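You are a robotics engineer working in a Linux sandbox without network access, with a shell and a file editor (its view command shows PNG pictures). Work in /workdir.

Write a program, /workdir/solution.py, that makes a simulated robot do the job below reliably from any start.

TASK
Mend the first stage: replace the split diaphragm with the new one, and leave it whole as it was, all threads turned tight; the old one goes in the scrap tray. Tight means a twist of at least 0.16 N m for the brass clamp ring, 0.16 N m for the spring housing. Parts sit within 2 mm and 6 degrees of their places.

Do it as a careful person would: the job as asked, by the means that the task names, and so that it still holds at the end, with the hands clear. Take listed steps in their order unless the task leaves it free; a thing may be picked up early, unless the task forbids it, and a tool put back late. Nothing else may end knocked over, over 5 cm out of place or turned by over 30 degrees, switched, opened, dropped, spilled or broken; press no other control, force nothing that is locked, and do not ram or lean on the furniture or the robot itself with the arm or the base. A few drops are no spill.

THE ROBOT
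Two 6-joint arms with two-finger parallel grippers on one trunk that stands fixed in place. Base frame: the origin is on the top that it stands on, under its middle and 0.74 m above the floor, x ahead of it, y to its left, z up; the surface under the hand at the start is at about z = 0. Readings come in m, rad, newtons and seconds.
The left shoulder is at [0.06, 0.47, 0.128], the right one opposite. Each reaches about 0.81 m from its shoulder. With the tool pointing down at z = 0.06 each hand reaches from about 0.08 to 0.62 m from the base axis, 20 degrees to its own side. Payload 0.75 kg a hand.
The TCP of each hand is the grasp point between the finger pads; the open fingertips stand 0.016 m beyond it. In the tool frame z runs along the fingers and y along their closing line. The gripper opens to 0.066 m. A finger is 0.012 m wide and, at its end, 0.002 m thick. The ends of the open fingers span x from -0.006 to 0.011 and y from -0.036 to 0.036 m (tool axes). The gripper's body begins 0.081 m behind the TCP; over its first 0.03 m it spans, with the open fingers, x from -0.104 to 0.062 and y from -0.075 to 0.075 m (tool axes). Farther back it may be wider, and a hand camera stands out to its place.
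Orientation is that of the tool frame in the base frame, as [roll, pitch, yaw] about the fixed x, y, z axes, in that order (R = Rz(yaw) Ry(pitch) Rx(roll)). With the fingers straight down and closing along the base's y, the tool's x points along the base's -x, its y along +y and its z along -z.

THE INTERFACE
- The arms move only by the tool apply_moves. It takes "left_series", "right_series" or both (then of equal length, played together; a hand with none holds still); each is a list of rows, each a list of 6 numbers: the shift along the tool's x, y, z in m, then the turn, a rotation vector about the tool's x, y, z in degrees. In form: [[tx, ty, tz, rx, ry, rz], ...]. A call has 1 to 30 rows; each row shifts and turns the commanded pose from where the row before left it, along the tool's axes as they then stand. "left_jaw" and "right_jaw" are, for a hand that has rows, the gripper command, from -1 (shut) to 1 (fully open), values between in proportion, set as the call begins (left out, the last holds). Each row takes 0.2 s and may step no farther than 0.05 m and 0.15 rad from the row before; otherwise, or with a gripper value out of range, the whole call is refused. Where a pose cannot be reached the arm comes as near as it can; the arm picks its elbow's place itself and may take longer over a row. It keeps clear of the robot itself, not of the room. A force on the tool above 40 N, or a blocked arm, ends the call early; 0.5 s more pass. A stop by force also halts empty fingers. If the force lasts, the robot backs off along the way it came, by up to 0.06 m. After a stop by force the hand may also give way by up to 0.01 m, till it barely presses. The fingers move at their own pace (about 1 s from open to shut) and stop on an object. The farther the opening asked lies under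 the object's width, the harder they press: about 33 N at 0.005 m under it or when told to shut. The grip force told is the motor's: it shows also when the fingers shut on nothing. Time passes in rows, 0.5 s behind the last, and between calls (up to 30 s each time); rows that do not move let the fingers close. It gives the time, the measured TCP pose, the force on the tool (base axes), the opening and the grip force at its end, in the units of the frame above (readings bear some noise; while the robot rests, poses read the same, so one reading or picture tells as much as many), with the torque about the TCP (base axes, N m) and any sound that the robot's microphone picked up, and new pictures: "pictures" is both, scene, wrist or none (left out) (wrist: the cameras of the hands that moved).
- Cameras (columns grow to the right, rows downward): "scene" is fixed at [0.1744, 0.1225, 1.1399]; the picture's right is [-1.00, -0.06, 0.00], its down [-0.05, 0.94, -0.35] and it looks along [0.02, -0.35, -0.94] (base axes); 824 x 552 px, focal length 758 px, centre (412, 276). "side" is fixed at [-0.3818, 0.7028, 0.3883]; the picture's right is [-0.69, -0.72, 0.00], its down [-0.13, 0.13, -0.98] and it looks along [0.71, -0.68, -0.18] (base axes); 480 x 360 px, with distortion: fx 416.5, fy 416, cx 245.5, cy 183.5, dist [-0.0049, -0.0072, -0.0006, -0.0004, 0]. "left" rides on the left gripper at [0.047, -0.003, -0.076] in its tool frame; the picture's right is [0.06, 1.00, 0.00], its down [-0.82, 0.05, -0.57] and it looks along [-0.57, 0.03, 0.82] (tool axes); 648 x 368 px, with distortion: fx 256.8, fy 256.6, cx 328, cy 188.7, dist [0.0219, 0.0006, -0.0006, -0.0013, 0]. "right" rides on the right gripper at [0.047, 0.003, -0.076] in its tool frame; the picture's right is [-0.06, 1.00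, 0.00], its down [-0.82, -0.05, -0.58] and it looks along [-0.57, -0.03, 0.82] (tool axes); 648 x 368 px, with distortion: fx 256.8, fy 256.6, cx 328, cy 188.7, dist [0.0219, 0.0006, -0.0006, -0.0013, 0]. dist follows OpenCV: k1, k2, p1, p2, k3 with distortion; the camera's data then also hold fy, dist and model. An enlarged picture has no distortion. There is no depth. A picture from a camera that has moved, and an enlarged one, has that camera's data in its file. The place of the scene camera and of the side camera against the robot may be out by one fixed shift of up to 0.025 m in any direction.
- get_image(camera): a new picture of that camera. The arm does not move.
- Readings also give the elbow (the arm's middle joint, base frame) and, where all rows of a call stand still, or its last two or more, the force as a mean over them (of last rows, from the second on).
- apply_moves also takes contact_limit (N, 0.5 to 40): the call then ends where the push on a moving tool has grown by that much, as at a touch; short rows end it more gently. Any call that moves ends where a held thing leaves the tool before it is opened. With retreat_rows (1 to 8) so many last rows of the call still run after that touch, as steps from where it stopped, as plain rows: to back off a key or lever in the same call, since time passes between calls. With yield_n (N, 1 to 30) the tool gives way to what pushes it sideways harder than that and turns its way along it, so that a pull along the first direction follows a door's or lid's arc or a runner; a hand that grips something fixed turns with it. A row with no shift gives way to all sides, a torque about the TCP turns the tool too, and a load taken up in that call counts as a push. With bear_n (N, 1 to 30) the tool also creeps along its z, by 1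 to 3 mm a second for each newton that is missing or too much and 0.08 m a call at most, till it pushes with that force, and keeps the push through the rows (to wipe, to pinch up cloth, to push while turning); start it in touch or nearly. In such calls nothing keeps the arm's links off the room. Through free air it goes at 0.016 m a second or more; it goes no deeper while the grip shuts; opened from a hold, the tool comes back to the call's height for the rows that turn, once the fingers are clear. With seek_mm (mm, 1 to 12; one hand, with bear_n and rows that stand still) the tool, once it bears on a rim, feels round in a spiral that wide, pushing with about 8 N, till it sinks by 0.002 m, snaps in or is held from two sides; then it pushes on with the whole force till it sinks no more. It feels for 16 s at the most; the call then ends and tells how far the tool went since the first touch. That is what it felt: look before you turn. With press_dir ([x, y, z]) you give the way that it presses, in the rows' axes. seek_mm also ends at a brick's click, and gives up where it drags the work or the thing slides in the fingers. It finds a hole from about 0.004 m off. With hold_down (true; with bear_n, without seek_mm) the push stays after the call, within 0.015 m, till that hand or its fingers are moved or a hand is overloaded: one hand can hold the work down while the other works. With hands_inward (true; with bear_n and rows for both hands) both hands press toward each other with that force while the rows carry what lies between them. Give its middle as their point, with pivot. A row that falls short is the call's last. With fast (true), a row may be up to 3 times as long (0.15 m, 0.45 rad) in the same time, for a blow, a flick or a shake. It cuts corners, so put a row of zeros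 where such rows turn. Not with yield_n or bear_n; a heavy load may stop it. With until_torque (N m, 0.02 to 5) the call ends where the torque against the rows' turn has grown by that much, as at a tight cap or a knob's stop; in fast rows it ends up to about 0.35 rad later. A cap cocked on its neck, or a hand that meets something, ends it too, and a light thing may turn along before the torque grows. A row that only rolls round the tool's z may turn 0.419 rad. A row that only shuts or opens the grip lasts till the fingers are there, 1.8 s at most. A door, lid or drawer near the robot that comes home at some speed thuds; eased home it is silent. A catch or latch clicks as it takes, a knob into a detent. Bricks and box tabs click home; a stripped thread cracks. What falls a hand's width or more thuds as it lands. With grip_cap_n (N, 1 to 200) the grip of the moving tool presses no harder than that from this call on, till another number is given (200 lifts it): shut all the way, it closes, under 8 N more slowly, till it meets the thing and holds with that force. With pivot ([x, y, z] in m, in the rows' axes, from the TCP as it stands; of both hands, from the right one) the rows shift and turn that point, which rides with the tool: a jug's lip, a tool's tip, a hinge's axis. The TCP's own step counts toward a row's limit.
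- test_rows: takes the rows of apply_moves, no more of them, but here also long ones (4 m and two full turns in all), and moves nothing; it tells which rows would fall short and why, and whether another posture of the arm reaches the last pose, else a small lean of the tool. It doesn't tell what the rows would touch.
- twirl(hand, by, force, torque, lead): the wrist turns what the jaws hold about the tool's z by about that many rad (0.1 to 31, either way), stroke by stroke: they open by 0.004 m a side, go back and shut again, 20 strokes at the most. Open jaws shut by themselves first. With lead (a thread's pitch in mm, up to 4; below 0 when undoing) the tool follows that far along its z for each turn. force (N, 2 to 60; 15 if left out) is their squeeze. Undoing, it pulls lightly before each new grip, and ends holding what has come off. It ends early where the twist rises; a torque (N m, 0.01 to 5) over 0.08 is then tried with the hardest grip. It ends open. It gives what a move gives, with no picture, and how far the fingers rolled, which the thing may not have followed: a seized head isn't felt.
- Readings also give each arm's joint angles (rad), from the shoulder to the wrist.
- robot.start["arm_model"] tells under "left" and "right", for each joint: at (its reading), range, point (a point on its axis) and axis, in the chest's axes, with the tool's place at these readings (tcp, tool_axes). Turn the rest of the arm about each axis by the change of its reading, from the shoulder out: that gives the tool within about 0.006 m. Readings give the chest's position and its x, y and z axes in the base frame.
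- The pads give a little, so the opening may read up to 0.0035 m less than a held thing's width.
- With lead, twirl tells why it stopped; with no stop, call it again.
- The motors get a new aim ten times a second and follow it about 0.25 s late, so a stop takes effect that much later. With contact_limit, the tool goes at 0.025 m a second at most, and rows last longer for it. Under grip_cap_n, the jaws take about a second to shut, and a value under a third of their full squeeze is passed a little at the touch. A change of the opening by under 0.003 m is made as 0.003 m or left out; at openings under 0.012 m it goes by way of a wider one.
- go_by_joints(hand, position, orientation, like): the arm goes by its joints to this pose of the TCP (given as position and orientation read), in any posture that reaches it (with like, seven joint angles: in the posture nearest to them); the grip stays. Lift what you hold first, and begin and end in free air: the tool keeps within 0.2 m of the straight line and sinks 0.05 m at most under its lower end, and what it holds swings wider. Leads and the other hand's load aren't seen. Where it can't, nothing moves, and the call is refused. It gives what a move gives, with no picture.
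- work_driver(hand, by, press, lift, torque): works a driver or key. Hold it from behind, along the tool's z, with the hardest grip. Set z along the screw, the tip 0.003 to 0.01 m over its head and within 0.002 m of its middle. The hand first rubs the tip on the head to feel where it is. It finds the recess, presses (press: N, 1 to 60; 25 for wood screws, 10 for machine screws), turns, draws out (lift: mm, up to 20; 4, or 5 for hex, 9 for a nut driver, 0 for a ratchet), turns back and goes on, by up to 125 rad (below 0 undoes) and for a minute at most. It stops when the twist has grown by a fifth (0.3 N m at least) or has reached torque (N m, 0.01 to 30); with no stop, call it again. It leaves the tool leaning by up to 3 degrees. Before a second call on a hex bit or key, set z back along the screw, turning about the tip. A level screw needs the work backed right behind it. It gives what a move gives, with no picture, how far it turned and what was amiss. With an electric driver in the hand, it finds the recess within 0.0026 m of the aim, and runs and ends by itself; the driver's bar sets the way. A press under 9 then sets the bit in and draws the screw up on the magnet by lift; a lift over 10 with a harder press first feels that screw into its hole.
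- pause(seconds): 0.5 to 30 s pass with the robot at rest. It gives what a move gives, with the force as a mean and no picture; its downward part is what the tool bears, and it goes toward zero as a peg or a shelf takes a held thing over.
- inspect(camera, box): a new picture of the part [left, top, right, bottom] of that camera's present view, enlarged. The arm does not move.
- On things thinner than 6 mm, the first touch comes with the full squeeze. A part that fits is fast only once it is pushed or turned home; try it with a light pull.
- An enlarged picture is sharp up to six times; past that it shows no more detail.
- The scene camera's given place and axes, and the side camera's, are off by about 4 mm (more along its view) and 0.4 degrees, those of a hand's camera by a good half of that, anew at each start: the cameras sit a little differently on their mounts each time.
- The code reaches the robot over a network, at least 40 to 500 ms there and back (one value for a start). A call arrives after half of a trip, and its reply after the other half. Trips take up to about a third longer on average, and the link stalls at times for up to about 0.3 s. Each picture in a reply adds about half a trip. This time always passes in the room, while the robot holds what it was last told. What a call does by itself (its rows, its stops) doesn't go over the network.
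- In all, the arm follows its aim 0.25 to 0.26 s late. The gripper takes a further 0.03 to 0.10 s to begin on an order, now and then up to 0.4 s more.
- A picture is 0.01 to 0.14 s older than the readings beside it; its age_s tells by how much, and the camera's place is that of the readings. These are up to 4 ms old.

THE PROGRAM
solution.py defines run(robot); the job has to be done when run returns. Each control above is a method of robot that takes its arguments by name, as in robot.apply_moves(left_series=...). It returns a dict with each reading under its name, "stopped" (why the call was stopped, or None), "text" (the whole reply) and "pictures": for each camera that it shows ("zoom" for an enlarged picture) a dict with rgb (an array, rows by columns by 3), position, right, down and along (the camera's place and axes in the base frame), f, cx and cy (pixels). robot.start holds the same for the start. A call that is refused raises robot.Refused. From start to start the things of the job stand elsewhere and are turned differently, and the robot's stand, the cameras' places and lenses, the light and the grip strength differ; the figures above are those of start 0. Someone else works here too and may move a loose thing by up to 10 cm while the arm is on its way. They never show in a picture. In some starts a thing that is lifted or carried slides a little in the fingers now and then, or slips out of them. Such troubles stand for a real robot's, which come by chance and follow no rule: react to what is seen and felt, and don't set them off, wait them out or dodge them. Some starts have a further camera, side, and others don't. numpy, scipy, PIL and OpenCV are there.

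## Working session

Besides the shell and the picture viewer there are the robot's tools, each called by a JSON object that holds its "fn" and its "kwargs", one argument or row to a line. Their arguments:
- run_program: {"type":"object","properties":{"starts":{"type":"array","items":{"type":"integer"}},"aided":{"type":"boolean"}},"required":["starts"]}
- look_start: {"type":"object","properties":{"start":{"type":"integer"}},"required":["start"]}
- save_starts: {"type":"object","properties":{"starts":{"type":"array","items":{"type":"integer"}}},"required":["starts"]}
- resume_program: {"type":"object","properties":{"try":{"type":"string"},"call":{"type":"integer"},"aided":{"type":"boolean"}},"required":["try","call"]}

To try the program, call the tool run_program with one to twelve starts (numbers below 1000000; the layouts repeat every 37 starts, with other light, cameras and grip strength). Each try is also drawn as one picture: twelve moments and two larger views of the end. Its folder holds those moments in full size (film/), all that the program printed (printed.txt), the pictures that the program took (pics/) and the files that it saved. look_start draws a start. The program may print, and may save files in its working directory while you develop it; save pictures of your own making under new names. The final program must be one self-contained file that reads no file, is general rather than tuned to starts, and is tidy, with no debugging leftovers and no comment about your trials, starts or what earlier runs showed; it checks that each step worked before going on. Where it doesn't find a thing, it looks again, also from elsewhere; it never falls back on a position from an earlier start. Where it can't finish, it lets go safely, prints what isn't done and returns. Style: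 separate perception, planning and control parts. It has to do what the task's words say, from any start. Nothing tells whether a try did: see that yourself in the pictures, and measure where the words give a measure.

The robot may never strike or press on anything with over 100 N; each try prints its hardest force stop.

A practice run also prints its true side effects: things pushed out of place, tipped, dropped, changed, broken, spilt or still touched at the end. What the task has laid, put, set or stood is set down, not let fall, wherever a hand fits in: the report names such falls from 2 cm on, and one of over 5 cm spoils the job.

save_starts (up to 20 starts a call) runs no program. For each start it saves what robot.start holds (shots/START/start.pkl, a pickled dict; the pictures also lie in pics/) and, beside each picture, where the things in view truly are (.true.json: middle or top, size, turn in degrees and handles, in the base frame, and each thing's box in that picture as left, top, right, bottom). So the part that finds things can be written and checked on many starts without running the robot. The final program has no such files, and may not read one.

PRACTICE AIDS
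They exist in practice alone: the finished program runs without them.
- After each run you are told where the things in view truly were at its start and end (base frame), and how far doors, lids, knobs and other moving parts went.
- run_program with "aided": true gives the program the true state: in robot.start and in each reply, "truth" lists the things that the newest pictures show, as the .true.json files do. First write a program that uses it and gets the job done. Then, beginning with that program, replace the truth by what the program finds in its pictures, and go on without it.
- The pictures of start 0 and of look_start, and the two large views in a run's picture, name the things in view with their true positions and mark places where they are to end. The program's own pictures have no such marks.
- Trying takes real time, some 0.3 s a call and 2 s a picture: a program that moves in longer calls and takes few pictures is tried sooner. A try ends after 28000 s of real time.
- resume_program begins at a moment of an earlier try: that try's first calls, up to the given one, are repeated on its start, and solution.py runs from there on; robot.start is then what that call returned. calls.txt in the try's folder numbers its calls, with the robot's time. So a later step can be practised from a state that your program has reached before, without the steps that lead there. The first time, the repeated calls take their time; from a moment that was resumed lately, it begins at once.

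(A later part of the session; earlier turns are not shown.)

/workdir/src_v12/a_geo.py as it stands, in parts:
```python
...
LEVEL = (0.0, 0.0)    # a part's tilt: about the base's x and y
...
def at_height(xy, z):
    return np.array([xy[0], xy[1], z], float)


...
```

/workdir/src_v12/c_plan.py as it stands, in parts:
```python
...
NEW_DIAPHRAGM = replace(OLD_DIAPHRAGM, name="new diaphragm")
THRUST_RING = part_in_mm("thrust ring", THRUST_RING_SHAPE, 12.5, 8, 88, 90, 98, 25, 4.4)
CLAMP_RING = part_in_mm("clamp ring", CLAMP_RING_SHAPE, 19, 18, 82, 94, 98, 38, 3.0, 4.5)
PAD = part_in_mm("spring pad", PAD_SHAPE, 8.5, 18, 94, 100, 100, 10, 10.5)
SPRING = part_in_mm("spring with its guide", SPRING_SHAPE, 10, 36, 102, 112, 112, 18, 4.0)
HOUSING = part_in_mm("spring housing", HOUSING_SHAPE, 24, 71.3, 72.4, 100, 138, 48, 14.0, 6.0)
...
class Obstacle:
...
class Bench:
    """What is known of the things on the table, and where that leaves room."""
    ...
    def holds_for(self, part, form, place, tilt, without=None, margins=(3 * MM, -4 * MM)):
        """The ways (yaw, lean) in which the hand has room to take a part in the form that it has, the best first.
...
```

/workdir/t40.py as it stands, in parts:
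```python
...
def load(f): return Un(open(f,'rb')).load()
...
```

{"fn": "run_program", "kwargs": {
  "starts": [1000,1001,1002,1003,1004,1005,1006,1007,1008,1009,1010,1011]
}}

```text
start 1000: the program ran to its end; ended at 712 s after 520 calls; force stops 0; side effects: none; picture: runs/065_start1000/film.png
truly, at the start (base frame, m): first stage body middle [0.291, -0.348, 0.045], turned -81.0 degrees; new diaphragm middle [0.314, -0.532, 0.023], turned -89.0 degrees; spring housing middle [0.291, -0.348, 0.108], turned -81.0 degrees; reducer scrap top [0.319, -0.114, 0.004], turned -79.0 degrees; first stage leaflet middle [0.508, -0.288, 0.133], turned -93.0 degrees; new part board middle [0.31, -0.532, 0.009], turned -89.0 degrees; orange towel middle [0.247, 0.31, 0.019], its own corners [[0.218, 0.262, 0.003], [0.162, 0.346, 0.003], [0.197, 0.359, 0.04], [0.371, 0.226, 0.003]], 36% lying open; scrap tray middle [0.319, -0.114, 0.011], turned -79.0 degrees
truly, at the end (base frame, m): first stage body middle [0.291, -0.348, 0.045], turned -81.0 degrees; new diaphragm middle [0.291, -0.348, 0.091], turned 27.0 degrees; spring housing middle [0.291, -0.348, 0.108], turned 155.0 degrees; split diaphragm middle [0.308, -0.113, 0.01], turned -17.0 degrees; reducer scrap top [0.32, -0.114, 0.004], turned -79.0 degrees; first stage leaflet middle [0.508, -0.288, 0.133], turned -93.0 degrees; new part board middle [0.31, -0.532, 0.009], turned -89.0 degrees; orange towel middle [0.247, 0.31, 0.019], its own corners [[0.218, 0.262, 0.003], [0.162, 0.346, 0.003], [0.197, 0.359, 0.04], [0.371, 0.226, 0.003]], 36% lying open; scrap tray middle [0.32, -0.114, 0.011], turned -79.0 degrees
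Trying to fit the clamp ring: it first had to be stood where the upright hand can take it.
The clamp ring is tight, at a twist of 0.38 N m.
The spring housing is tight, at a twist of 0.54 N m.
The first stage is mended.

start 1001: the program ran to its end; ended at 652 s after 498 calls; force stops 0; side effects: none; picture: runs/065_start1001/film.png
truly, at the start (base frame, m): first stage body middle [0.275, -0.31, 0.045], turned -82.0 degrees; new diaphragm middle [0.299, -0.526, 0.023], turned -57.0 degrees; spring housing middle [0.275, -0.31, 0.108], turned -82.0 degrees; reducer scrap top [0.311, -0.133, 0.004], turned -91.0 degrees; orange towel middle [0.248, 0.31, 0.019], its own corners [[0.218, 0.262, 0.003], [0.162, 0.346, 0.003], [0.197, 0.359, 0.04], [0.371, 0.225, 0.003]], 36% lying open; first stage leaflet middle [0.505, -0.304, 0.133], turned -98.0 degrees; scrap tray middle [0.311, -0.133, 0.011], turned -91.0 degrees; new part board middle [0.296, -0.528, 0.009], turned -57.0 degrees
truly, at the end (base frame, m): first stage body middle [0.275, -0.31, 0.045], turned -82.0 degrees; new diaphragm middle [0.275, -0.311, 0.091], turned 68.0 degrees; spring housing middle [0.275, -0.31, 0.108], turned 154.0 degrees; split diaphragm middle [0.302, -0.134, 0.01], turned -29.0 degrees; reducer scrap top [0.311, -0.132, 0.004], turned -91.0 degrees; first stage leaflet middle [0.505, -0.304, 0.133], turned -98.0 degrees; scrap tray middle [0.311, -0.132, 0.011], turned -91.0 degrees; new part board middle [0.296, -0.528, 0.009], turned -57.0 degrees; orange towel middle [0.248, 0.31, 0.019], its own corners [[0.218, 0.262, 0.003], [0.162, 0.346, 0.003], [0.197, 0.359, 0.04], [0.371, 0.225, 0.003]], 36% lying open
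The clamp ring is tight, at a twist of 0.38 N m.
The spring housing is tight, at a twist of 0.44 N m.
The first stage is mended.

start 1002: the program ran to its end; ended at 711 s after 511 calls; force stops 0; side effects: none; picture: runs/065_start1002/film.png
truly, at the start (base frame, m): first stage body middle [0.285, -0.335, 0.045], turned -83.0 degrees; new diaphragm middle [0.308, -0.487, 0.023], turned -81.0 degrees; spring housing middle [0.285, -0.335, 0.108], turned -83.0 degrees; reducer scrap top [0.309, -0.126, 0.004], turned -87.0 degrees; first stage leaflet middle [0.506, -0.318, 0.133], turned -85.0 degrees; orange towel middle [0.247, 0.31, 0.019], its own corners [[0.218, 0.262, 0.003], [0.162, 0.346, 0.003], [0.197, 0.359, 0.04], [0.371, 0.226, 0.003]], 36% lying open; new part board middle [0.304, -0.487, 0.009], turned -81.0 degrees; scrap tray middle [0.309, -0.126, 0.011], turned -87.0 degrees
truly, at the end (base frame, m): first stage body middle [0.285, -0.335, 0.045], turned -83.0 degrees; new diaphragm middle [0.284, -0.335, 0.091], turned 39.0 degrees; spring housing middle [0.285, -0.335, 0.108], turned 158.0 degrees; split diaphragm middle [0.299, -0.127, 0.01], turned -23.0 degrees; reducer scrap top [0.309, -0.126, 0.004], turned -87.0 degrees; first stage leaflet middle [0.506, -0.318, 0.133], turned -85.0 degrees; new part board middle [0.304, -0.487, 0.009], turned -81.0 degrees; scrap tray middle [0.309, -0.126, 0.011], turned -87.0 degrees; orange towel middle [0.247, 0.31, 0.019], its own corners [[0.218, 0.262, 0.003], [0.162, 0.346, 0.003], [0.197, 0.359, 0.04], [0.371, 0.226, 0.003]], 36% lying open
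Trying to fit the thrust ring: it first had to be stood where the upright hand can take it.
The clamp ring is tight, at a twist of 0.41 N m.
The spring housing is tight, at a twist of 0.35 N m.
The first stage is mended.

start 1003: the program ran to its end; ended at 653 s after 465 calls; force stops 0; side effects: none; picture: runs/065_start1003/film.png
truly, at the start (base frame, m): first stage body middle [0.268, -0.306, 0.045], turned -88.0 degrees; new diaphragm middle [0.316, -0.535, 0.023], turned -112.0 degrees; spring housing middle [0.268, -0.306, 0.108], turned -88.0 degrees; reducer scrap top [0.315, -0.132, 0.004], turned -84.0 degrees; first stage leaflet middle [0.512, -0.342, 0.133], turned -83.0 degrees; new part board middle [0.313, -0.533, 0.009], turned -112.0 degrees; orange towel middle [0.248, 0.31, 0.019], its own corners [[0.218, 0.262, 0.003], [0.162, 0.346, 0.003], [0.197, 0.359, 0.04], [0.371, 0.225, 0.003]], 36% lying open; scrap tray middle [0.315, -0.132, 0.011], turned -84.0 degrees
truly, at the end (base frame, m): first stage body middle [0.267, -0.306, 0.045], turned -87.0 degrees; new diaphragm middle [0.266, -0.306, 0.091], turned 14.0 degrees; spring housing middle [0.267, -0.306, 0.108], turned 151.0 degrees; split diaphragm middle [0.306, -0.132, 0.01], turned -34.0 degrees; reducer scrap top [0.316, -0.132, 0.004], turned -84.0 degrees; first stage leaflet middle [0.512, -0.342, 0.133], turned -83.0 degrees; scrap tray middle [0.316, -0.132, 0.011], turned -84.0 degrees; orange towel middle [0.248, 0.31, 0.019], its own corners [[0.218, 0.262, 0.003], [0.162, 0.346, 0.003], [0.197, 0.359, 0.04], [0.371, 0.225, 0.003]], 36% lying open; new part board middle [0.313, -0.533, 0.009], turned -112.0 degrees
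The clamp ring is tight, at a twist of 0.36 N m.
The spring housing is tight, at a twist of 0.37 N m.
The first stage is mended.

start 1004: the program ran to its end; ended at 836 s after 543 calls; force stops 0; side effects: none; picture: runs/065_start1004/film.png
truly, at the start (base frame, m): first stage body middle [0.283, -0.334, 0.045], turned -102.0 degrees; new diaphragm middle [0.271, -0.535, 0.023], turned -109.0 degrees; spring housing middle [0.283, -0.334, 0.108], turned -102.0 degrees; reducer scrap top [0.32, -0.135, 0.004], turned -82.0 degrees; orange towel middle [0.248, 0.31, 0.019], its own corners [[0.218, 0.262, 0.003], [0.162, 0.346, 0.003], [0.197, 0.359, 0.04], [0.371, 0.225, 0.003]], 36% lying open; first stage leaflet middle [0.493, -0.336, 0.133], turned -91.0 degrees; new part board middle [0.267, -0.534, 0.009], turned -109.0 degrees; scrap tray middle [0.32, -0.135, 0.011], turned -82.0 degrees
truly, at the end (base frame, m): first stage body middle [0.282, -0.333, 0.045], turned -101.0 degrees; new diaphragm middle [0.282, -0.333, 0.091], turned 11.0 degrees; spring housing middle [0.282, -0.333, 0.108], turned 136.0 degrees; split diaphragm middle [0.308, -0.133, 0.01], turned -41.0 degrees; reducer scrap top [0.32, -0.134, 0.004], turned -82.0 degrees; first stage leaflet middle [0.493, -0.336, 0.133], turned -91.0 degrees; scrap tray middle [0.32, -0.134, 0.011], turned -82.0 degrees; new part board middle [0.267, -0.534, 0.009], turned -109.0 degrees; orange towel middle [0.248, 0.31, 0.019], its own corners [[0.218, 0.262, 0.003], [0.162, 0.346, 0.003], [0.197, 0.359, 0.04], [0.371, 0.225, 0.003]], 36% lying open
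Trying to fit the clamp ring: it does not hang true enough in the fingers for its thread.
The clamp ring is tight, at a twist of 0.46 N m.
The spring housing is tight, at a twist of 0.53 N m.
The first stage is mended.

start 1005: the program ran to its end; ended at 767 s after 465 calls; force stops 0; side effects: none; picture: runs/065_start1005/film.png
truly, at the start (base frame, m): first stage body middle [0.278, -0.3, 0.045], turned -110.0 degrees; new diaphragm middle [0.309, -0.493, 0.023], turned -101.0 degrees; spring housing middle [0.278, -0.3, 0.108], turned -110.0 degrees; reducer scrap top [0.303, -0.123, 0.004], turned -87.0 degrees; new part board middle [0.305, -0.492, 0.009], turned -101.0 degrees; orange towel middle [0.247, 0.31, 0.019], its own corners [[0.218, 0.262, 0.003], [0.162, 0.346, 0.003], [0.197, 0.359, 0.04], [0.371, 0.226, 0.003]], 36% lying open; first stage leaflet middle [0.502, -0.268, 0.133], turned -95.0 degrees; scrap tray middle [0.303, -0.123, 0.011], turned -87.0 degrees
truly, at the end (base frame, m): first stage body middle [0.278, -0.3, 0.045], turned -110.0 degrees; new diaphragm middle [0.278, -0.3, 0.091], turned 26.0 degrees; spring housing middle [0.278, -0.3, 0.108], turned 127.0 degrees; split diaphragm middle [0.293, -0.124, 0.01], turned -58.0 degrees; reducer scrap top [0.303, -0.123, 0.004], turned -87.0 degrees; first stage leaflet middle [0.502, -0.268, 0.133], turned -95.0 degrees; scrap tray middle [0.303, -0.123, 0.011], turned -87.0 degrees; new part board middle [0.305, -0.492, 0.009], turned -101.0 degrees; orange towel middle [0.247, 0.31, 0.019], its own corners [[0.218, 0.262, 0.003], [0.162, 0.346, 0.003], [0.197, 0.359, 0.04], [0.371, 0.226, 0.003]], 36% lying open
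The clamp ring is tight, at a twist of 0.41 N m.
The spring housing is tight, at a twist of 0.41 N m.
The first stage is mended.

start 1006: the program ran to its end; ended at 630 s after 469 calls; force stops 0; side effects: none; picture: runs/065_start1006/film.png
truly, at the start (base frame, m): first stage body middle [0.273, -0.298, 0.045], turned -99.0 degrees; new diaphragm middle [0.296, -0.514, 0.023], turned -59.0 degrees; spring housing middle [0.273, -0.298, 0.108], turned -99.0 degrees; reducer scrap top [0.31, -0.14, 0.004], turned -90.0 degrees; first stage leaflet middle [0.483, -0.296, 0.133], turned -95.0 degrees; orange towel middle [0.247, 0.31, 0.019], its own corners [[0.218, 0.262, 0.003], [0.162, 0.346, 0.003], [0.197, 0.359, 0.04], [0.371, 0.226, 0.003]], 36% lying open; new part board middle [0.292, -0.516, 0.009], turned -59.0 degrees; scrap tray middle [0.31, -0.14, 0.011], turned -90.0 degrees
truly, at the end (base frame, m): first stage body middle [0.273, -0.298, 0.045], turned -99.0 degrees; new diaphragm middle [0.273, -0.298, 0.091], turned 67.0 degrees; spring housing middle [0.273, -0.298, 0.108], turned 140.0 degrees; split diaphragm middle [0.297, -0.14, 0.01], turned -48.0 degrees; reducer scrap top [0.31, -0.14, 0.004], turned -90.0 degrees; first stage leaflet middle [0.483, -0.296, 0.133], turned -95.0 degrees; scrap tray middle [0.31, -0.14, 0.011], turned -90.0 degrees; new part board middle [0.292, -0.516, 0.009], turned -59.0 degrees; orange towel middle [0.247, 0.31, 0.019], its own corners [[0.218, 0.262, 0.003], [0.162, 0.346, 0.003], [0.197, 0.359, 0.04], [0.371, 0.226, 0.003]], 36% lying open
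The clamp ring is tight, at a twist of 0.43 N m.
The spring housing is tight, at a twist of 0.41 N m.
The first stage is mended.

start 1007: the program ran to its end; ended at 759 s after 475 calls; force stops 0; side effects: none; picture: runs/065_start1007/film.png
truly, at the start (base frame, m): first stage body middle [0.273, -0.301, 0.045], turned -79.0 degrees; new diaphragm middle [0.278, -0.485, 0.023], turned -120.0 degrees; spring housing middle [0.273, -0.301, 0.108], turned -79.0 degrees; reducer scrap top [0.308, -0.132, 0.004], turned -97.0 degrees; first stage leaflet middle [0.494, -0.293, 0.133], turned -85.0 degrees; orange towel middle [0.248, 0.31, 0.019], its own corners [[0.218, 0.262, 0.003], [0.162, 0.346, 0.003], [0.197, 0.359, 0.04], [0.371, 0.225, 0.003]], 36% lying open; new part board middle [0.275, -0.483, 0.009], turned -120.0 degrees; scrap tray middle [0.308, -0.132, 0.011], turned -97.0 degrees
truly, at the end (base frame, m): first stage body middle [0.273, -0.301, 0.045], turned -79.0 degrees; new diaphragm middle [0.273, -0.301, 0.091], turned 11.0 degrees; spring housing middle [0.273, -0.301, 0.108], turned 154.0 degrees; split diaphragm middle [0.297, -0.133, 0.01], turned -25.0 degrees; reducer scrap top [0.308, -0.132, 0.004], turned -97.0 degrees; first stage leaflet middle [0.494, -0.293, 0.133], turned -85.0 degrees; scrap tray middle [0.308, -0.132, 0.011], turned -97.0 degrees; new part board middle [0.275, -0.483, 0.009], turned -120.0 degrees; orange towel middle [0.248, 0.31, 0.019], its own corners [[0.218, 0.262, 0.003], [0.162, 0.346, 0.003], [0.197, 0.359, 0.04], [0.371, 0.225, 0.003]], 36% lying open
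The clamp ring is tight, at a twist of 0.35 N m.
The spring housing is tight, at a twist of 0.43 N m.
The first stage is mended.

start 1008: the program ran to its end; ended at 760 s after 483 calls; force stops 0; side effects: none; picture: runs/065_start1008/film.png
truly, at the start (base frame, m): first stage body middle [0.283, -0.315, 0.045], turned -127.0 degrees; new diaphragm middle [0.312, -0.487, 0.023], turned -98.0 degrees; spring housing middle [0.283, -0.315, 0.108], turned -127.0 degrees; reducer scrap top [0.332, -0.103, 0.004], turned -80.0 degrees; first stage leaflet middle [0.503, -0.316, 0.133], turned -91.0 degrees; orange towel middle [0.248, 0.31, 0.019], its own corners [[0.218, 0.262, 0.003], [0.162, 0.346, 0.003], [0.197, 0.359, 0.04], [0.371, 0.225, 0.003]], 36% lying open; new part board middle [0.308, -0.487, 0.009], turned -98.0 degrees; scrap tray middle [0.332, -0.103, 0.011], turned -80.0 degrees
truly, at the end (base frame, m): first stage body middle [0.283, -0.315, 0.045], turned -127.0 degrees; new diaphragm middle [0.283, -0.315, 0.091], turned 24.0 degrees; spring housing middle [0.283, -0.315, 0.108], turned 114.0 degrees; split diaphragm middle [0.321, -0.105, 0.01], turned -70.0 degrees; reducer scrap top [0.332, -0.104, 0.004], turned -80.0 degrees; first stage leaflet middle [0.503, -0.316, 0.133], turned -91.0 degrees; new part board middle [0.308, -0.487, 0.009], turned -98.0 degrees; scrap tray middle [0.332, -0.104, 0.011], turned -80.0 degrees; orange towel middle [0.248, 0.31, 0.019], its own corners [[0.218, 0.262, 0.003], [0.162, 0.346, 0.003], [0.197, 0.359, 0.04], [0.371, 0.225, 0.003]], 36% lying open
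The clamp ring is tight, at a twist of 0.39 N m.
The spring housing is tight, at a twist of 0.48 N m.
The first stage is mended.

start 1009: the program ran to its end; ended at 674 s after 476 calls; force stops 0; side effects: none; picture: runs/065_start1009/film.png
truly, at the start (base frame, m): first stage body middle [0.279, -0.309, 0.045], turned -96.0 degrees; new diaphragm middle [0.285, -0.506, 0.023], turned -102.0 degrees; spring housing middle [0.279, -0.309, 0.108], turned -96.0 degrees; reducer scrap top [0.306, -0.134, 0.004], turned -91.0 degrees; first stage leaflet middle [0.472, -0.287, 0.133], turned -91.0 degrees; orange towel middle [0.247, 0.31, 0.019], its own corners [[0.218, 0.262, 0.003], [0.162, 0.346, 0.003], [0.197, 0.359, 0.04], [0.371, 0.226, 0.003]], 36% lying open; new part board middle [0.281, -0.505, 0.009], turned -102.0 degrees; scrap tray middle [0.306, -0.134, 0.011], turned -91.0 degrees
truly, at the end (base frame, m): first stage body middle [0.277, -0.308, 0.045], turned -95.0 degrees; new diaphragm middle [0.277, -0.307, 0.091], turned 22.0 degrees; spring housing middle [0.277, -0.308, 0.108], turned 141.0 degrees; split diaphragm middle [0.295, -0.135, 0.01], turned -40.0 degrees; reducer scrap top [0.307, -0.134, 0.004], turned -91.0 degrees; first stage leaflet middle [0.472, -0.287, 0.133], turned -91.0 degrees; scrap tray middle [0.307, -0.134, 0.011], turned -91.0 degrees; new part board middle [0.281, -0.505, 0.009], turned -102.0 degrees; orange towel middle [0.247, 0.31, 0.019], its own corners [[0.218, 0.262, 0.003], [0.162, 0.346, 0.003], [0.197, 0.359, 0.04], [0.371, 0.226, 0.003]], 36% lying open
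The clamp ring is tight, at a twist of 0.44 N m.
The spring housing is tight, at a twist of 0.40 N m.
The first stage is mended.

start 1010: the program ran to its end; ended at 1833 s after 1410 calls; force stops 0; side effects: none; picture: runs/065_start1010/film.png
truly, at the start (base frame, m): first stage body middle [0.265, -0.334, 0.045], turned -99.0 degrees; new diaphragm middle [0.295, -0.504, 0.023], turned -87.0 degrees; spring housing middle [0.265, -0.334, 0.108], turned -99.0 degrees; reducer scrap top [0.304, -0.104, 0.004], turned -90.0 degrees; orange towel middle [0.248, 0.31, 0.019], its own corners [[0.218, 0.262, 0.003], [0.162, 0.346, 0.003], [0.197, 0.359, 0.04], [0.371, 0.225, 0.003]], 36% lying open; first stage leaflet middle [0.479, -0.359, 0.133], turned -88.0 degrees; new part board middle [0.291, -0.504, 0.009], turned -87.0 degrees
truly, at the end (base frame, m): first stage body middle [0.265, -0.334, 0.045], turned -99.0 degrees; new diaphragm middle [0.265, -0.334, 0.091], turned 34.0 degrees; white thrust ring middle [0.174, -0.362, 0.004], turned -66.0 degrees; black spring pad middle [0.188, -0.216, 0.009], turned -68.0 degrees; main spring middle [0.268, -0.216, 0.014], turned -41.0 degrees; red spring guide middle [0.268, -0.216, 0.03], turned -41.0 degrees; brass clamp ring middle [0.206, -0.164, 0.009], turned -159.0 degrees; spring housing middle [0.175, -0.077, 0.036], turned -13.0 degrees; split diaphragm middle [0.295, -0.102, 0.01], turned -41.0 degrees; reducer scrap top [0.306, -0.102, 0.004], turned -90.0 degrees; scrap tray middle [0.306, -0.102, 0.011], turned -90.0 degrees; first stage leaflet middle [0.479, -0.359, 0.133], turned -88.0 degrees; orange towel middle [0.248, 0.31, 0.019], its own corners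 [[0.218, 0.262, 0.003], [0.162, 0.346, 0.003], [0.197, 0.359, 0.04], [0.371, 0.225, 0.003]], 36% lying open; new part board middle [0.291, -0.504, 0.009], turned -87.0 degrees
Trying to take off the spring housing: it slipped out of the fingers.
Trying to fit the thrust ring: it is nowhere to be found within reach.
Trying to fit the thrust ring: it is nowhere to be found within reach.
Trying to fit the thrust ring: it is nowhere to be found within reach.
Trying to fit the thrust ring: it is nowhere to be found within reach.
Trying to fit the thrust ring: it is nowhere to be found within reach.
Trying to fit the thrust ring: it is nowhere to be found within reach.
Not done: fit the thrust ring; fit the clamp ring; fit the spring pad; fit the spring with its guide; fit the spring housing.

start 1011: the program ran to its end; ended at 820 s after 517 calls; force stops 0; side effects: none; picture: runs/065_start1011/film.png
truly, at the start (base frame, m): first stage body middle [0.271, -0.309, 0.045], turned -69.0 degrees; new diaphragm middle [0.304, -0.534, 0.023], turned -108.0 degrees; spring housing middle [0.271, -0.309, 0.108], turned -69.0 degrees; reducer scrap top [0.306, -0.128, 0.004], turned -91.0 degrees; first stage leaflet middle [0.48, -0.306, 0.133], turned -89.0 degrees; new part board middle [0.3, -0.532, 0.009], turned -108.0 degrees; orange towel middle [0.247, 0.31, 0.019], its own corners [[0.218, 0.262, 0.003], [0.162, 0.346, 0.003], [0.197, 0.359, 0.04], [0.371, 0.226, 0.003]], 36% lying open; scrap tray middle [0.306, -0.128, 0.011], turned -91.0 degrees
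truly, at the end (base frame, m): first stage body middle [0.266, -0.308, 0.045], turned -66.0 degrees; new diaphragm middle [0.266, -0.308, 0.091], turned 20.0 degrees; spring housing middle [0.266, -0.308, 0.108], turned 165.0 degrees; split diaphragm middle [0.298, -0.129, 0.01], turned -14.0 degrees; reducer scrap top [0.307, -0.128, 0.004], turned -91.0 degrees; first stage leaflet middle [0.48, -0.306, 0.133], turned -89.0 degrees; scrap tray middle [0.307, -0.128, 0.011], turned -91.0 degrees; new part board middle [0.3, -0.532, 0.009], turned -108.0 degrees; orange towel middle [0.247, 0.31, 0.019], its own corners [[0.218, 0.262, 0.003], [0.162, 0.346, 0.003], [0.197, 0.359, 0.04], [0.371, 0.226, 0.003]], 36% lying open
Trying to fit the thrust ring: it first had to be stood where the upright hand can take it.
The clamp ring is tight, at a twist of 0.51 N m.
The spring housing is tight, at a twist of 0.41 N m.
The first stage is mended.
```

```bash
cd /workdir && ls runs/065_start1010 runs/065_start1010/film; ls runs/065_start1010/pics | wc -l; head -c 1500 runs/065_start1010/calls.txt; ls runs/065_start1010/pics | sed -n 1,12p
```

```text
runs/065_start1010:
calls.txt
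film
film.png
pics
printed.txt
solution.py

runs/065_start1010/film:
00_0s.png
01_53s.png
02_110s.png
03_172s.png
04_270s.png
05_412s.png
06_629s.png
07_780s.png
08_960s.png
09_1184s.png
10_1538s.png
11_1833s.png
1834
1 2.1 s apply_moves
2 2.3 s get_image
3 3.2 s inspect
4 6.2 s apply_moves
5 6.4 s inspect
6 10.6 s apply_moves
7 10.8 s inspect
8 13.9 s apply_moves
9 14.1 s inspect
10 17.8 s apply_moves
11 18.1 s inspect
12 19.5 s apply_moves
13 21.4 s apply_moves
14 21.6 s get_image
15 22.1 s test_rows
16 22.4 s test_rows
17 22.6 s test_rows
18 22.8 s test_rows
19 23.0 s test_rows
20 25.9 s apply_moves
21 26.1 s inspect
22 26.4 s inspect
23 28.6 s apply_moves
24 29.9 s apply_moves
25 31.1 s apply_moves
26 32.4 s apply_moves
27 33.5 s apply_moves
28 35.0 s apply_moves
29 36.9 s apply_moves
30 39.0 s apply_moves
31 40.5 s apply_moves
32 44.6 s apply_moves
33 44.8 s inspect
34 46.1 s apply_moves
35 47.2 s apply_moves
36 48.7 s apply_moves
37 52.7 s apply_moves
38 54.1 s apply_moves
39 58.3 s apply_moves
40 58.5 s inspect
41 60.1 s apply_moves
42 64.2 s apply_moves
43 65.1 s apply_moves
44 69.0 s apply_moves
45 69.2 s inspect
46 70.9 s apply_moves
47 74.8 s apply_moves
48 76.3 s apply_moves
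49 80.2 s apply_moves
50 80.5 s inspect
51 82.1 s apply_moves
52 86.0 s apply_moves
53 87.3 s apply_moves
54 89.0 s apply_moves
55 91.3 s apply_moves
56 92.3 s apply_moves
57 93.2 s apply_moves
58 94.1 s apply_moves
59 95.4 s apply_moves
60 98.3 s apply_moves
61 98.5 s inspect
62 98.9 s inspect
63 101.0 s apply_moves
64 102.3 s apply_moves
65 103.7 s apply_moves
66 105.0 s apply_moves
67 106.5 s apply_moves
68 107.9 s apply_moves
69 109.6 s apply_moves
70 111.5 s apply_moves
71 112.5 s apply_moves
72 116.4 000_left.json
000_left.png
000_right.json
000_right.png
000_scene.json
000_scene.png
000_side.json
000_side.png
002_right.json
002_right.png
003_zoom.json
003_zoom.png
```

View /workdir/runs/065_start1010/film.png

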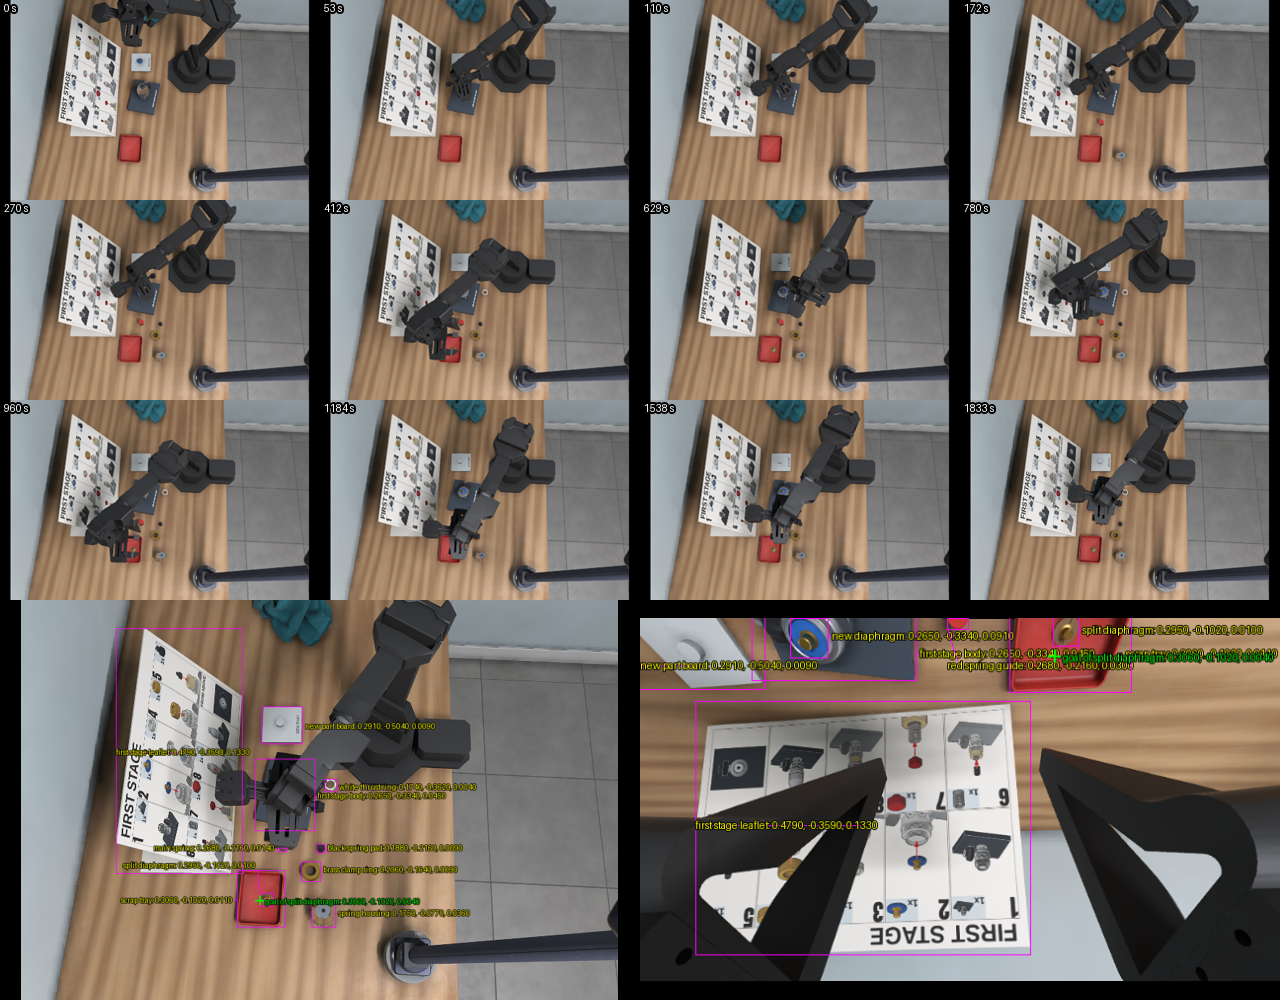

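```bash
cd /workdir && cat mont.py | head -30; awk '$2>300 && $2<470' runs/065_start1010/calls.txt | awk '{printf "%s:%s:%s ", $1,$2,substr($4,1,4)}'; echo; sed -n 1,40p t42.py; cat e22.py
```

```text
import sys, cv2, numpy as np
def montage(files, out, cols=4, w=480, labels=None):
    ims=[]
    for i,f in enumerate(files):
        im=cv2.imread(f) if isinstance(f,str) else f
        if im is None: im=np.zeros((300,480,3),np.uint8)
        h=int(im.shape[0]*w/im.shape[1]); im=cv2.resize(im,(w,h),interpolation=cv2.INTER_AREA)
        lab = labels[i] if labels else (f.split('/')[-1][:-4] if isinstance(f,str) else str(i))
        cv2.putText(im,str(lab),(3,14),0,0.45,(0,255,255),1)
        ims.append(im)
    H=max(i.shape[0] for i in ims)
    rows=(len(ims)+cols-1)//cols
    M=np.zeros((rows*H,cols*w,3),np.uint8)
    for i,im in enumerate(ims):
        M[(i//cols)*H:(i//cols)*H+im.shape[0],(i%cols)*w:(i%cols+1)*w]=im
    cv2.imwrite(out,M)
if __name__=='__main__':
    montage(sys.argv[4:],sys.argv[1],int(sys.argv[2]),int(sys.argv[3]))
204:300.8:appl 205:302.1:appl 206:303.2:appl 207:304.3:appl 208:306.0:appl 209:307.3:appl 210:310.2:appl 211:310.4:get_ 212:314.5:appl 213:314.7:insp 214:316.6:appl 215:317.7:appl 216:318.8:appl 217:320.0:appl 218:321.1:appl 219:322.3:appl 220:323.6:appl 221:324.6:appl 222:325.7:appl 223:327.0:appl 224:328.5:appl 225:328.7:insp 226:330.7:appl 227:333.6:appl 228:333.9:get_ 229:337.5:appl 230:337.7:insp 231:338.1:insp 232:338.6:insp 233:339.2:test 234:342.9:appl 235:343.1:insp 236:344.5:appl 237:345.8:appl 238:346.9:appl 239:348.2:appl 240:349.3:appl 241:351.1:appl 242:352.5:appl 243:356.0:appl 244:356.2:insp 245:356.5:insp 246:359.4:appl 247:361.0:appl 248:362.3:appl 249:363.4:appl 250:364.5:appl 251:365.7:appl 252:366.8:appl 253:368.2:appl 254:369.3:appl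 255:370.4:appl 256:371.5:appl 257:372.4:appl 258:373.6:appl 259:374.9:appl 260:376.6:appl 261:376.8:insp 262:377.1:insp 263:377.8:test 264:379.1:appl 265:382.6:appl 266:382.9:insp 267:384.9:appl 268:388.0:appl 269:388.2:get_ 270:391.1:appl 271:391.3:insp 272:393.2:insp 273:393.7:insp 274:394.2:insp 275:396.9:appl 276:397.1:insp 277:399.0:insp 278:399.5:insp 279:400.0:insp 280:403.4:appl 281:403.6:insp 282:405.6:insp 283:406.1:insp 284:406.6:insp 285:409.9:appl 286:410.1:insp 287:412.2:insp 288:412.7:insp 289:413.2:insp 290:416.5:appl 291:416.8:insp 292:418.3:insp 293:418.8:insp 294:419.2:insp 295:421.4:appl 296:421.6:insp 297:422.9:insp 298:423.4:insp 299:423.9:insp 300:428.1:appl 301:428.3:insp 302:430.0:insp 303:432.6:appl 304:432.8:insp 305:434.7:insp 306:435.2:insp 307:435.7:insp 308:439.1:appl 309:439.3:insp 310:441.1:insp 311:441.6:insp 312:442.1:insp 313:444.6:appl 314:444.9:insp 315:446.5:insp 316:446.9:insp 317:447.4:insp 318:450.0:appl 319:450.2:insp 320:451.7:insp 321:452.2:insp 322:452.6:insp 323:456.0:appl 324:456.3:insp 325:457.8:insp 326:458.4:insp 327:458.9:insp 328:462.4:appl 329:462.6:insp 330:464.3:insp 331:464.8:insp 332:465.2:insp 333:469.6:appl 334:469.8:insp 
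import sys,time
exec(open('t40.py').read().split("if __name__")[0])
from multiprocessing import Pool
d=load(sorted(glob.glob('runs/060_start34/state_*.pkl'))[1])
class Rb:
    Refused=Exception
    def __init__(s):
        s.start=dict(d['start']); s.start['pictures']={'right':dict(s.start['pictures']['right'],rgb=np.zeros((368,648,3),np.uint8))}
seen={}
for f in sorted(glob.glob('runs/0[4-6]*_start*/')):
    st=sorted(glob.glob(f+'state_*.pkl'))
    if len(st)>1 and st[0].endswith('000.pkl'): seen[int(f.split('start')[1][:-1])%37]=st[1]
REAL=[seen[k] for k in sorted(seen)]+[seen[34]]*12
def one(seed):
    rng=np.random.default_rng(seed)
    job=Job(Rb()); a=job.arm; b=job.bench
    a.rig.errors[3:6]=rng.choice([-1,1],3)*rng.uniform(0.02,0.09,3)
    a.joints=a.command=a.rig.joints_for(np.array([0.21,-0.12,0.26]),pointing_down(0),a.joints)
    def tr(right_series):
        p,r=a.chain.forward(a.command); bad=False
        for row in right_series:
            p=p+r@row[:3]; r=r@turn(np.radians(row[3:]))
            bad|=p[0]<np.interp(p[1],[-0.3,-0.26,-0.2,-0.13,-0.05,0.0,0.06],[0.1,0.115,0.125,0.14,0.16,0.18,0.2])
        job.calls+=1
        return {'text':'fall short' if bad else 'ok'}
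    a.robot.test_rows=tr; job.calls=0
    e=rng.uniform(-0.018,0.0 if HARD else 0.014),rng.uniform(-0.015,0.015)
    b.holder=np.array([rng.uniform(0.26,0.27 if HARD else 0.295)+e[0],rng.uniform(-0.32 if HARD else -0.35,-0.295)+e[1],np.pi/2+rng.uniform(-0.45,0.4)])
    b.tray=np.array([rng.uniform(0.3,0.31 if HARD else 0.34)+e[0],rng.uniform(-0.15,-0.105)+e[1],rng.uniform(1.2,1.9)])
    if HARD==2:
        D=load(REAL[seed]); b.holder=D['bench']['holder']+np.r_[rng.normal(0,0.001,2),0]; b.tray=D['bench']['tray']+rng.normal(0,1,3)*[0.002,0.002,0.05]; a.rig.errors=D['errors']
    b.spots={OLD_DIAPHRAGM:at_height(b.tray,0.004)-[0.01,0,0]}
    t=time.time()
    orders=parking_orders()
    for i,order in enumerate(orders):
        b.spots={OLD_DIAPHRAGM:b.spots[OLD_DIAPHRAGM]}
        if all(job.choose_spot(p) for p in order): return i,job.calls,time.time()-t,np.array([b.spots[p][:2] for p in PARKING_ORDER]),b.holder,b.tray
    return -1,job.calls,time.time()-t,None,b.holder,b.tray
if __name__=='__main__':
  for HARD in (2,1):
def main(r):
    job,d=restore(r); go_on(job,d['stage'])
```

```bash
cd /workdir && P=runs/065_start1010/pics; python3 mont.py pics/m1010.png 4 400 $P/266_zoom.png $P/271_zoom.png $P/272_zoom.png $P/273_zoom.png $P/274_zoom.png $P/276_zoom.png $P/277_zoom.png $P/278_zoom.png $P/281_zoom.png $P/282_zoom.png $P/283_zoom.png $P/286_zoom.png; cat t40.py | head -30; cat $P/266_zoom.json; echo; cat $P/272_zoom.json
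```

```text
import sys,pickle,importlib.util,numpy as np,cv2,glob,io
src=''.join(open(f).read() for f in sorted(glob.glob('src/[a-e]_*.py')))
exec(src)
PARTS={p.name:p for p in [OLD_DIAPHRAGM,NEW_DIAPHRAGM]+UPPER_PARTS}
class Un(pickle.Unpickler):
    def persistent_load(self,n): return PARTS[n]
def load(f): return Un(open(f,'rb')).load()
if __name__=='__main__':
    d=load(sorted(glob.glob('runs/060_start34/state_*.pkl'))[1])
    b=Bench(d['bench']['shoulder']); vars(b).update(d['bench'])
    print(b.shoulder,b.holder,b.tray,{p.name:s.round(3) for p,s in b.spots.items()})
    for order in (PARKING_ORDER,PARKING_ORDER[::-1]):
        b.spots={OLD_DIAPHRAGM:b.spots[OLD_DIAPHRAGM]}
        for p in order:
            s=list(b.parking_spots(p)); print(p.name,len(s),[tuple((x[:2]*100).round().astype(int).tolist()) for x in s[:8]])
            if not s: break
            b.spots[p]=s[0]
    # all layouts
    rows=[]
    for f in sorted(glob.glob('runs/0[3-6]*_start*/')):
        st=sorted(glob.glob(f+'state_*.pkl'))
        if len(st)<2: continue
        try: d=load(st[1])
        except Exception as e: continue
        bb=d['bench']
        if bb.get('tray') is None: continue
        tr=d['truth'].get('first stage body')
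        rows.append((f.split('/')[1],bb['shoulder'].round(3),bb['holder'][:2].round(3),bb['tray'][:2].round(3),tr and tr['centre'][:2]))
    print(len(rows))
    A=np.array([np.r_[r[1],r[2],r[3],r[4]] for r in rows if r[4]])
[ WARN:0@0.015] global loadsave.cpp:275 findDecoder imread_('runs/065_start1010/pics/266_zoom.png'): can't open/read file: check file path/integrity
[ WARN:0@0.018] global loadsave.cpp:275 findDecoder imread_('runs/065_start1010/pics/271_zoom.png'): can't open/read file: check file path/integrity
[ WARN:0@0.019] global loadsave.cpp:275 findDecoder imread_('runs/065_start1010/pics/272_zoom.png'): can't open/read file: check file path/integrity
[ WARN:0@0.031] global loadsave.cpp:275 findDecoder imread_('runs/065_start1010/pics/274_zoom.png'): can't open/read file: check file path/integrity
[ WARN:0@0.031] global loadsave.cpp:275 findDecoder imread_('runs/065_start1010/pics/276_zoom.png'): can't open/read file: check file path/integrity
[ WARN:0@0.033] global loadsave.cpp:275 findDecoder imread_('runs/065_start1010/pics/277_zoom.png'): can't open/read file: check file path/integrity
[ WARN:0@0.034] global loadsave.cpp:275 findDecoder imread_('runs/065_start1010/pics/278_zoom.png'): can't open/read file: check file path/integrity
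[ WARN:0@0.034] global loadsave.cpp:275 findDecoder imread_('runs/065_start1010/pics/281_zoom.png'): can't open/read file: check file path/integrity
[ WARN:0@0.035] global loadsave.cpp:275 findDecoder imread_('runs/065_start1010/pics/282_zoom.png'): can't open/read file: check file path/integrity
[ WARN:0@0.046] global loadsave.cpp:275 findDecoder imread_('runs/065_start1010/pics/286_zoom.png'): can't open/read file: check file path/integrity
cat: runs/065_start1010/pics/266_zoom.json: No such file or directory
cat: runs/065_start1010/pics/272_zoom.json: No such file or directory
```

View /workdir/pics/m1010.png

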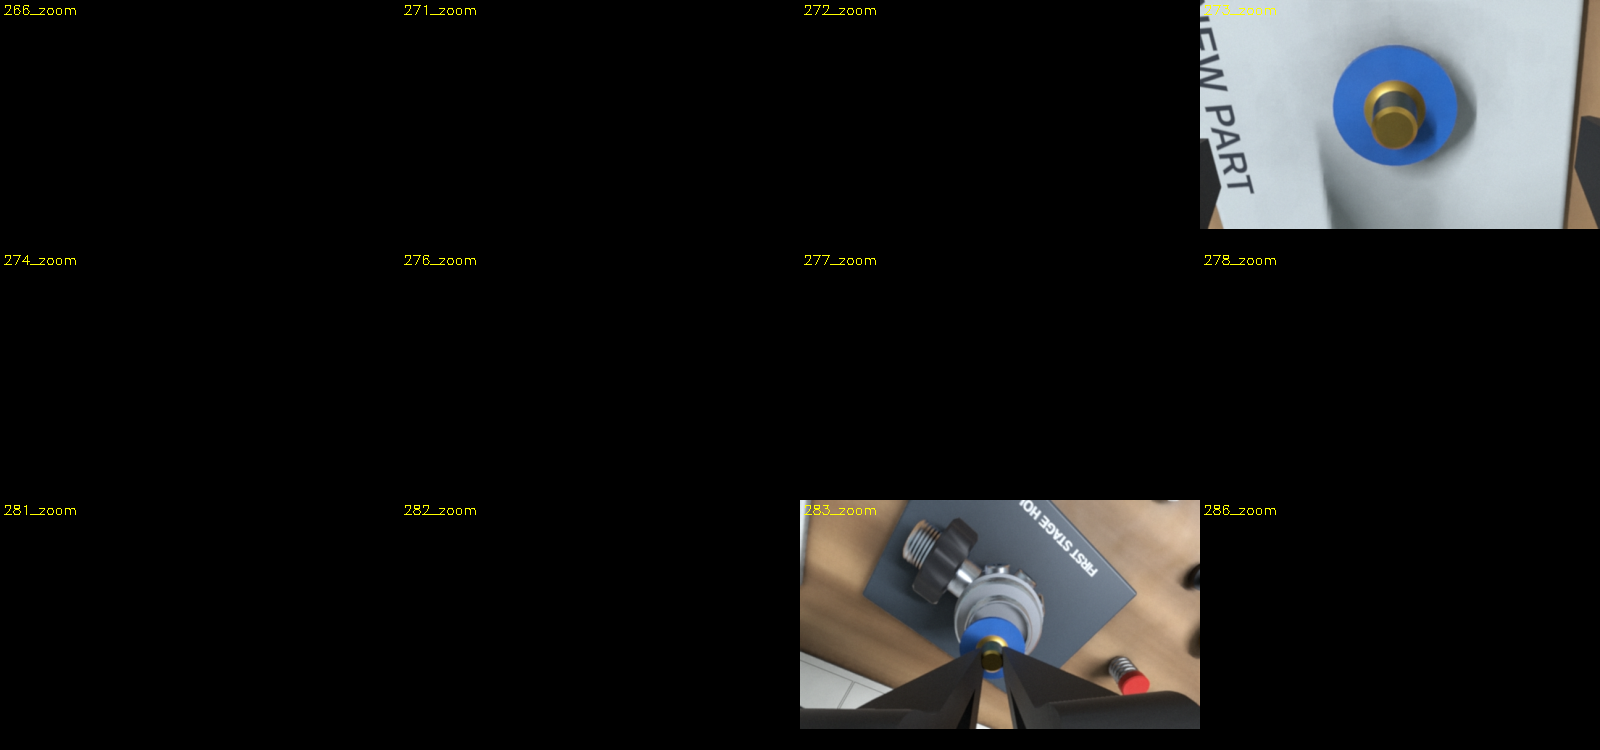

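```bash
cd /workdir && P=runs/065_start1010/pics; L=$(ls $P/*.png | awk -F/ '{split($4,a,"_"); if (a[1]+0>=298 && a[1]+0<=345) print}' | sort | head -24); python3 mont.py pics/m1010.png 6 300 $L; L2=$(ls $P/*.png | awk -F/ '{split($4,a,"_"); if (a[1]+0>=205 && a[1]+0<=240) print}' | sort); echo $L2; python3 mont.py pics/m1010b.png 4 300 $L2
```

```text
runs/065_start1010/pics/208_zoom.png runs/065_start1010/pics/211_zoom.png runs/065_start1010/pics/212_zoom.png runs/065_start1010/pics/223_zoom.png runs/065_start1010/pics/233_zoom.png runs/065_start1010/pics/236_zoom.png runs/065_start1010/pics/237_zoom.png
```

View /workdir/pics/m1010.png

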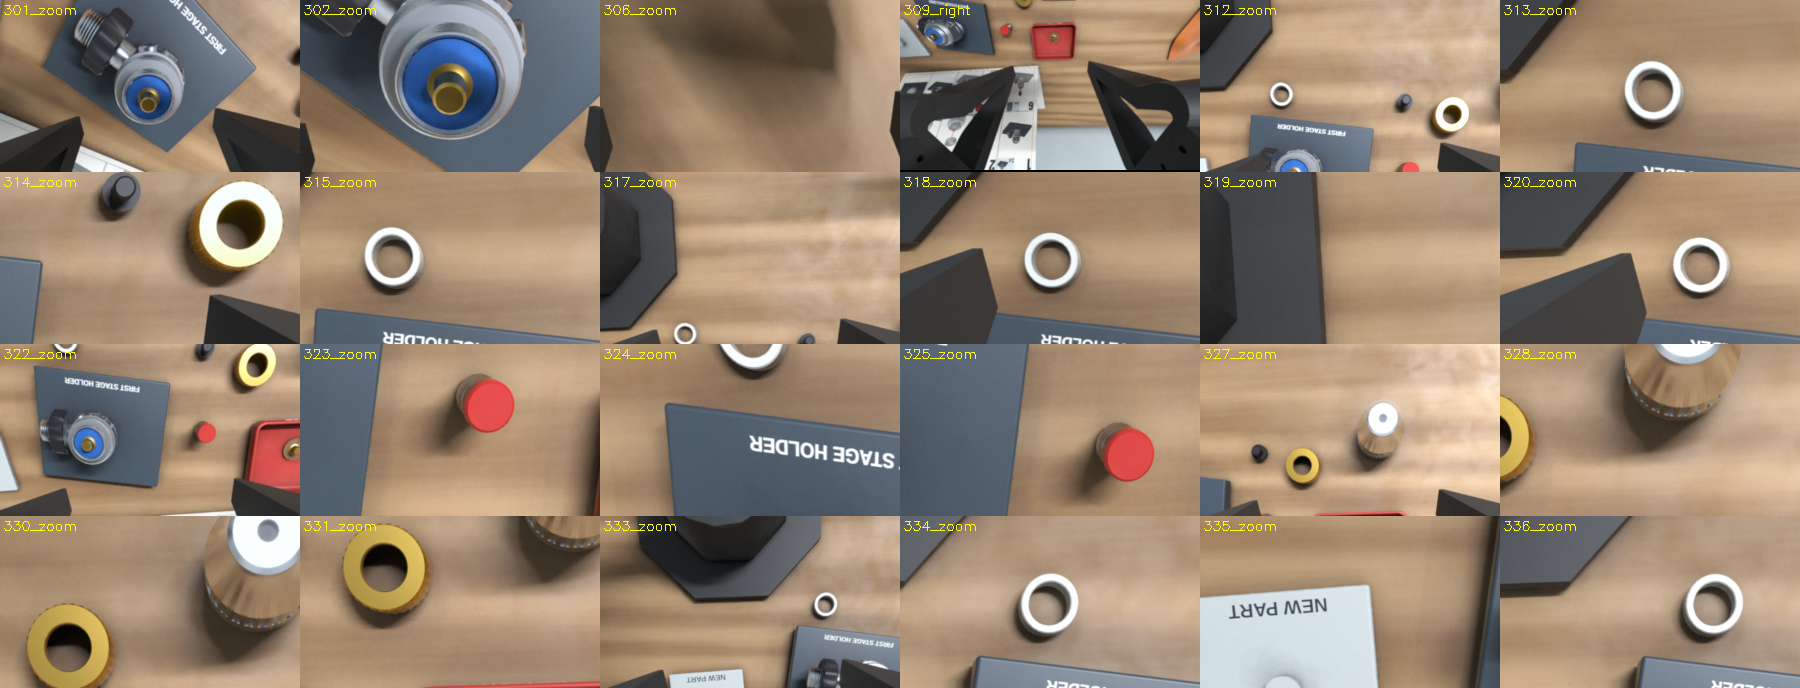

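```bash
cd /workdir && cat > t50.py <<'E'
exec(open('t40.py').read().split("if __name__")[0])
d=load(sorted(glob.glob('runs/064_start403/state_*.pkl'))[9])
b=Bench(d['bench']['shoulder']); vars(b).update(d['bench'])
print(b.shoulder,b.holder,b.tray,[p.name for p in b.stack],b.top)
for dx in (0,-0.01,-0.018,0.01):
    off=np.array([dx,0])
    b.holder=np.r_[np.array([0.265,-0.334])+off,np.radians(81)]; b.stack=[NEW_DIAPHRAGM]
    b.places={PAD:at_height([0.188,-0.216]+off,0),SPRING:at_height([0.268,-0.216]+off,0),CLAMP_RING:at_height([0.206,-0.164]+off,0),HOUSING:at_height([0.175,-0.077]+off,0)}
    pl=at_height([0.174,-0.362]+off,0)
    o=Bench.obstacles
    print(dx,'now',[(round(y,2),l[0]) for y,l in b.holds_for(THRUST_RING,THRUST_RING,pl,LEVEL)])
    def ob(s,*but):
        L=o(s,*but); L[3:4]=[Obstacle(s.shoulder,0.105,0.03),Obstacle(s.shoulder,0.065,0.17)]; return L
    Bench.obstacles=ob
    print(dx,'tight',[(round(float(y),2),l[0]) for y,l in b.holds_for(THRUST_RING,THRUST_RING,pl,LEVEL)])
    Bench.obstacles=o
E
python3 t50.py; for s in 1000 1002 1011; do echo $s; awk '{printf "%s", substr($4,1,1)}' runs/065_start$s/calls.txt | cut -c230-420; echo; done
```

```text
[ 0.0599 -0.47  ] [ 0.26188292 -0.32879523  1.87694647] [ 0.2995103  -0.11407838  4.62      ] ['new diaphragm', 'thrust ring'] 0.098
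0 now []
0 tight [(0.76, -0.25), (-0.74, -0.25)]
-0.01 now []
-0.01 tight []
-0.018 now []
-0.018 tight []
0.01 now []
0.01 tight [(0.72, -0.25), (0.42, -0.25), (-0.48, -0.25), (-0.78, -0.25), (2.82, 0.25), (2.82, 0.45)]
1000
aaaaaaaaaaaaaaiitaaiaaaaaaaaiiaaaaaaaaaaaiitaaiaagaiiiitaiaaaaaaaattaaaaaaaaaaataaiaaaaaaaaiiaaaaaaaaaaaaaaiaaaaaaaaaiaaaaaaaaaiaaaaaaaaaaaaaaaaaaaaaiitaaiaaaaaaaaiiaaaaaaaaaaaaaiitaaiaaaaaaa

1002
aaaaaiitaaiaagaiiiitttttttaiaaaaaaaattttaaaaaaaaaaaaaataiaaaaaaaaiiaaaaaaaaaaaaaaiitaaiaaaaaaaaiiaaaaaaaaaaaaaaaiaaaaaaiaaaaaaaiaaaaaaaaaaaaaaaaiitaaiaaaaaaaaiiaaaaaaaaaaaaaaaiitaaiaaaaaaaaii

1011
aaaaaaaaaiitaaiaagaiiiittaiaaaaaaaattaaaaaaaaaaaataiaaaaaaaaiiaaaaaaaaaaaiitaaiaaaaaaaaaaaaaaiiaaaaaaaaaaaaaaiaaaaaaiaaaaaaaiaaaaaaaaaaaaaaaiitaaiaaaaaaaiiaaaaaaaaaaaaaaaaaaaiitaaiaaaaaaaaiia
```

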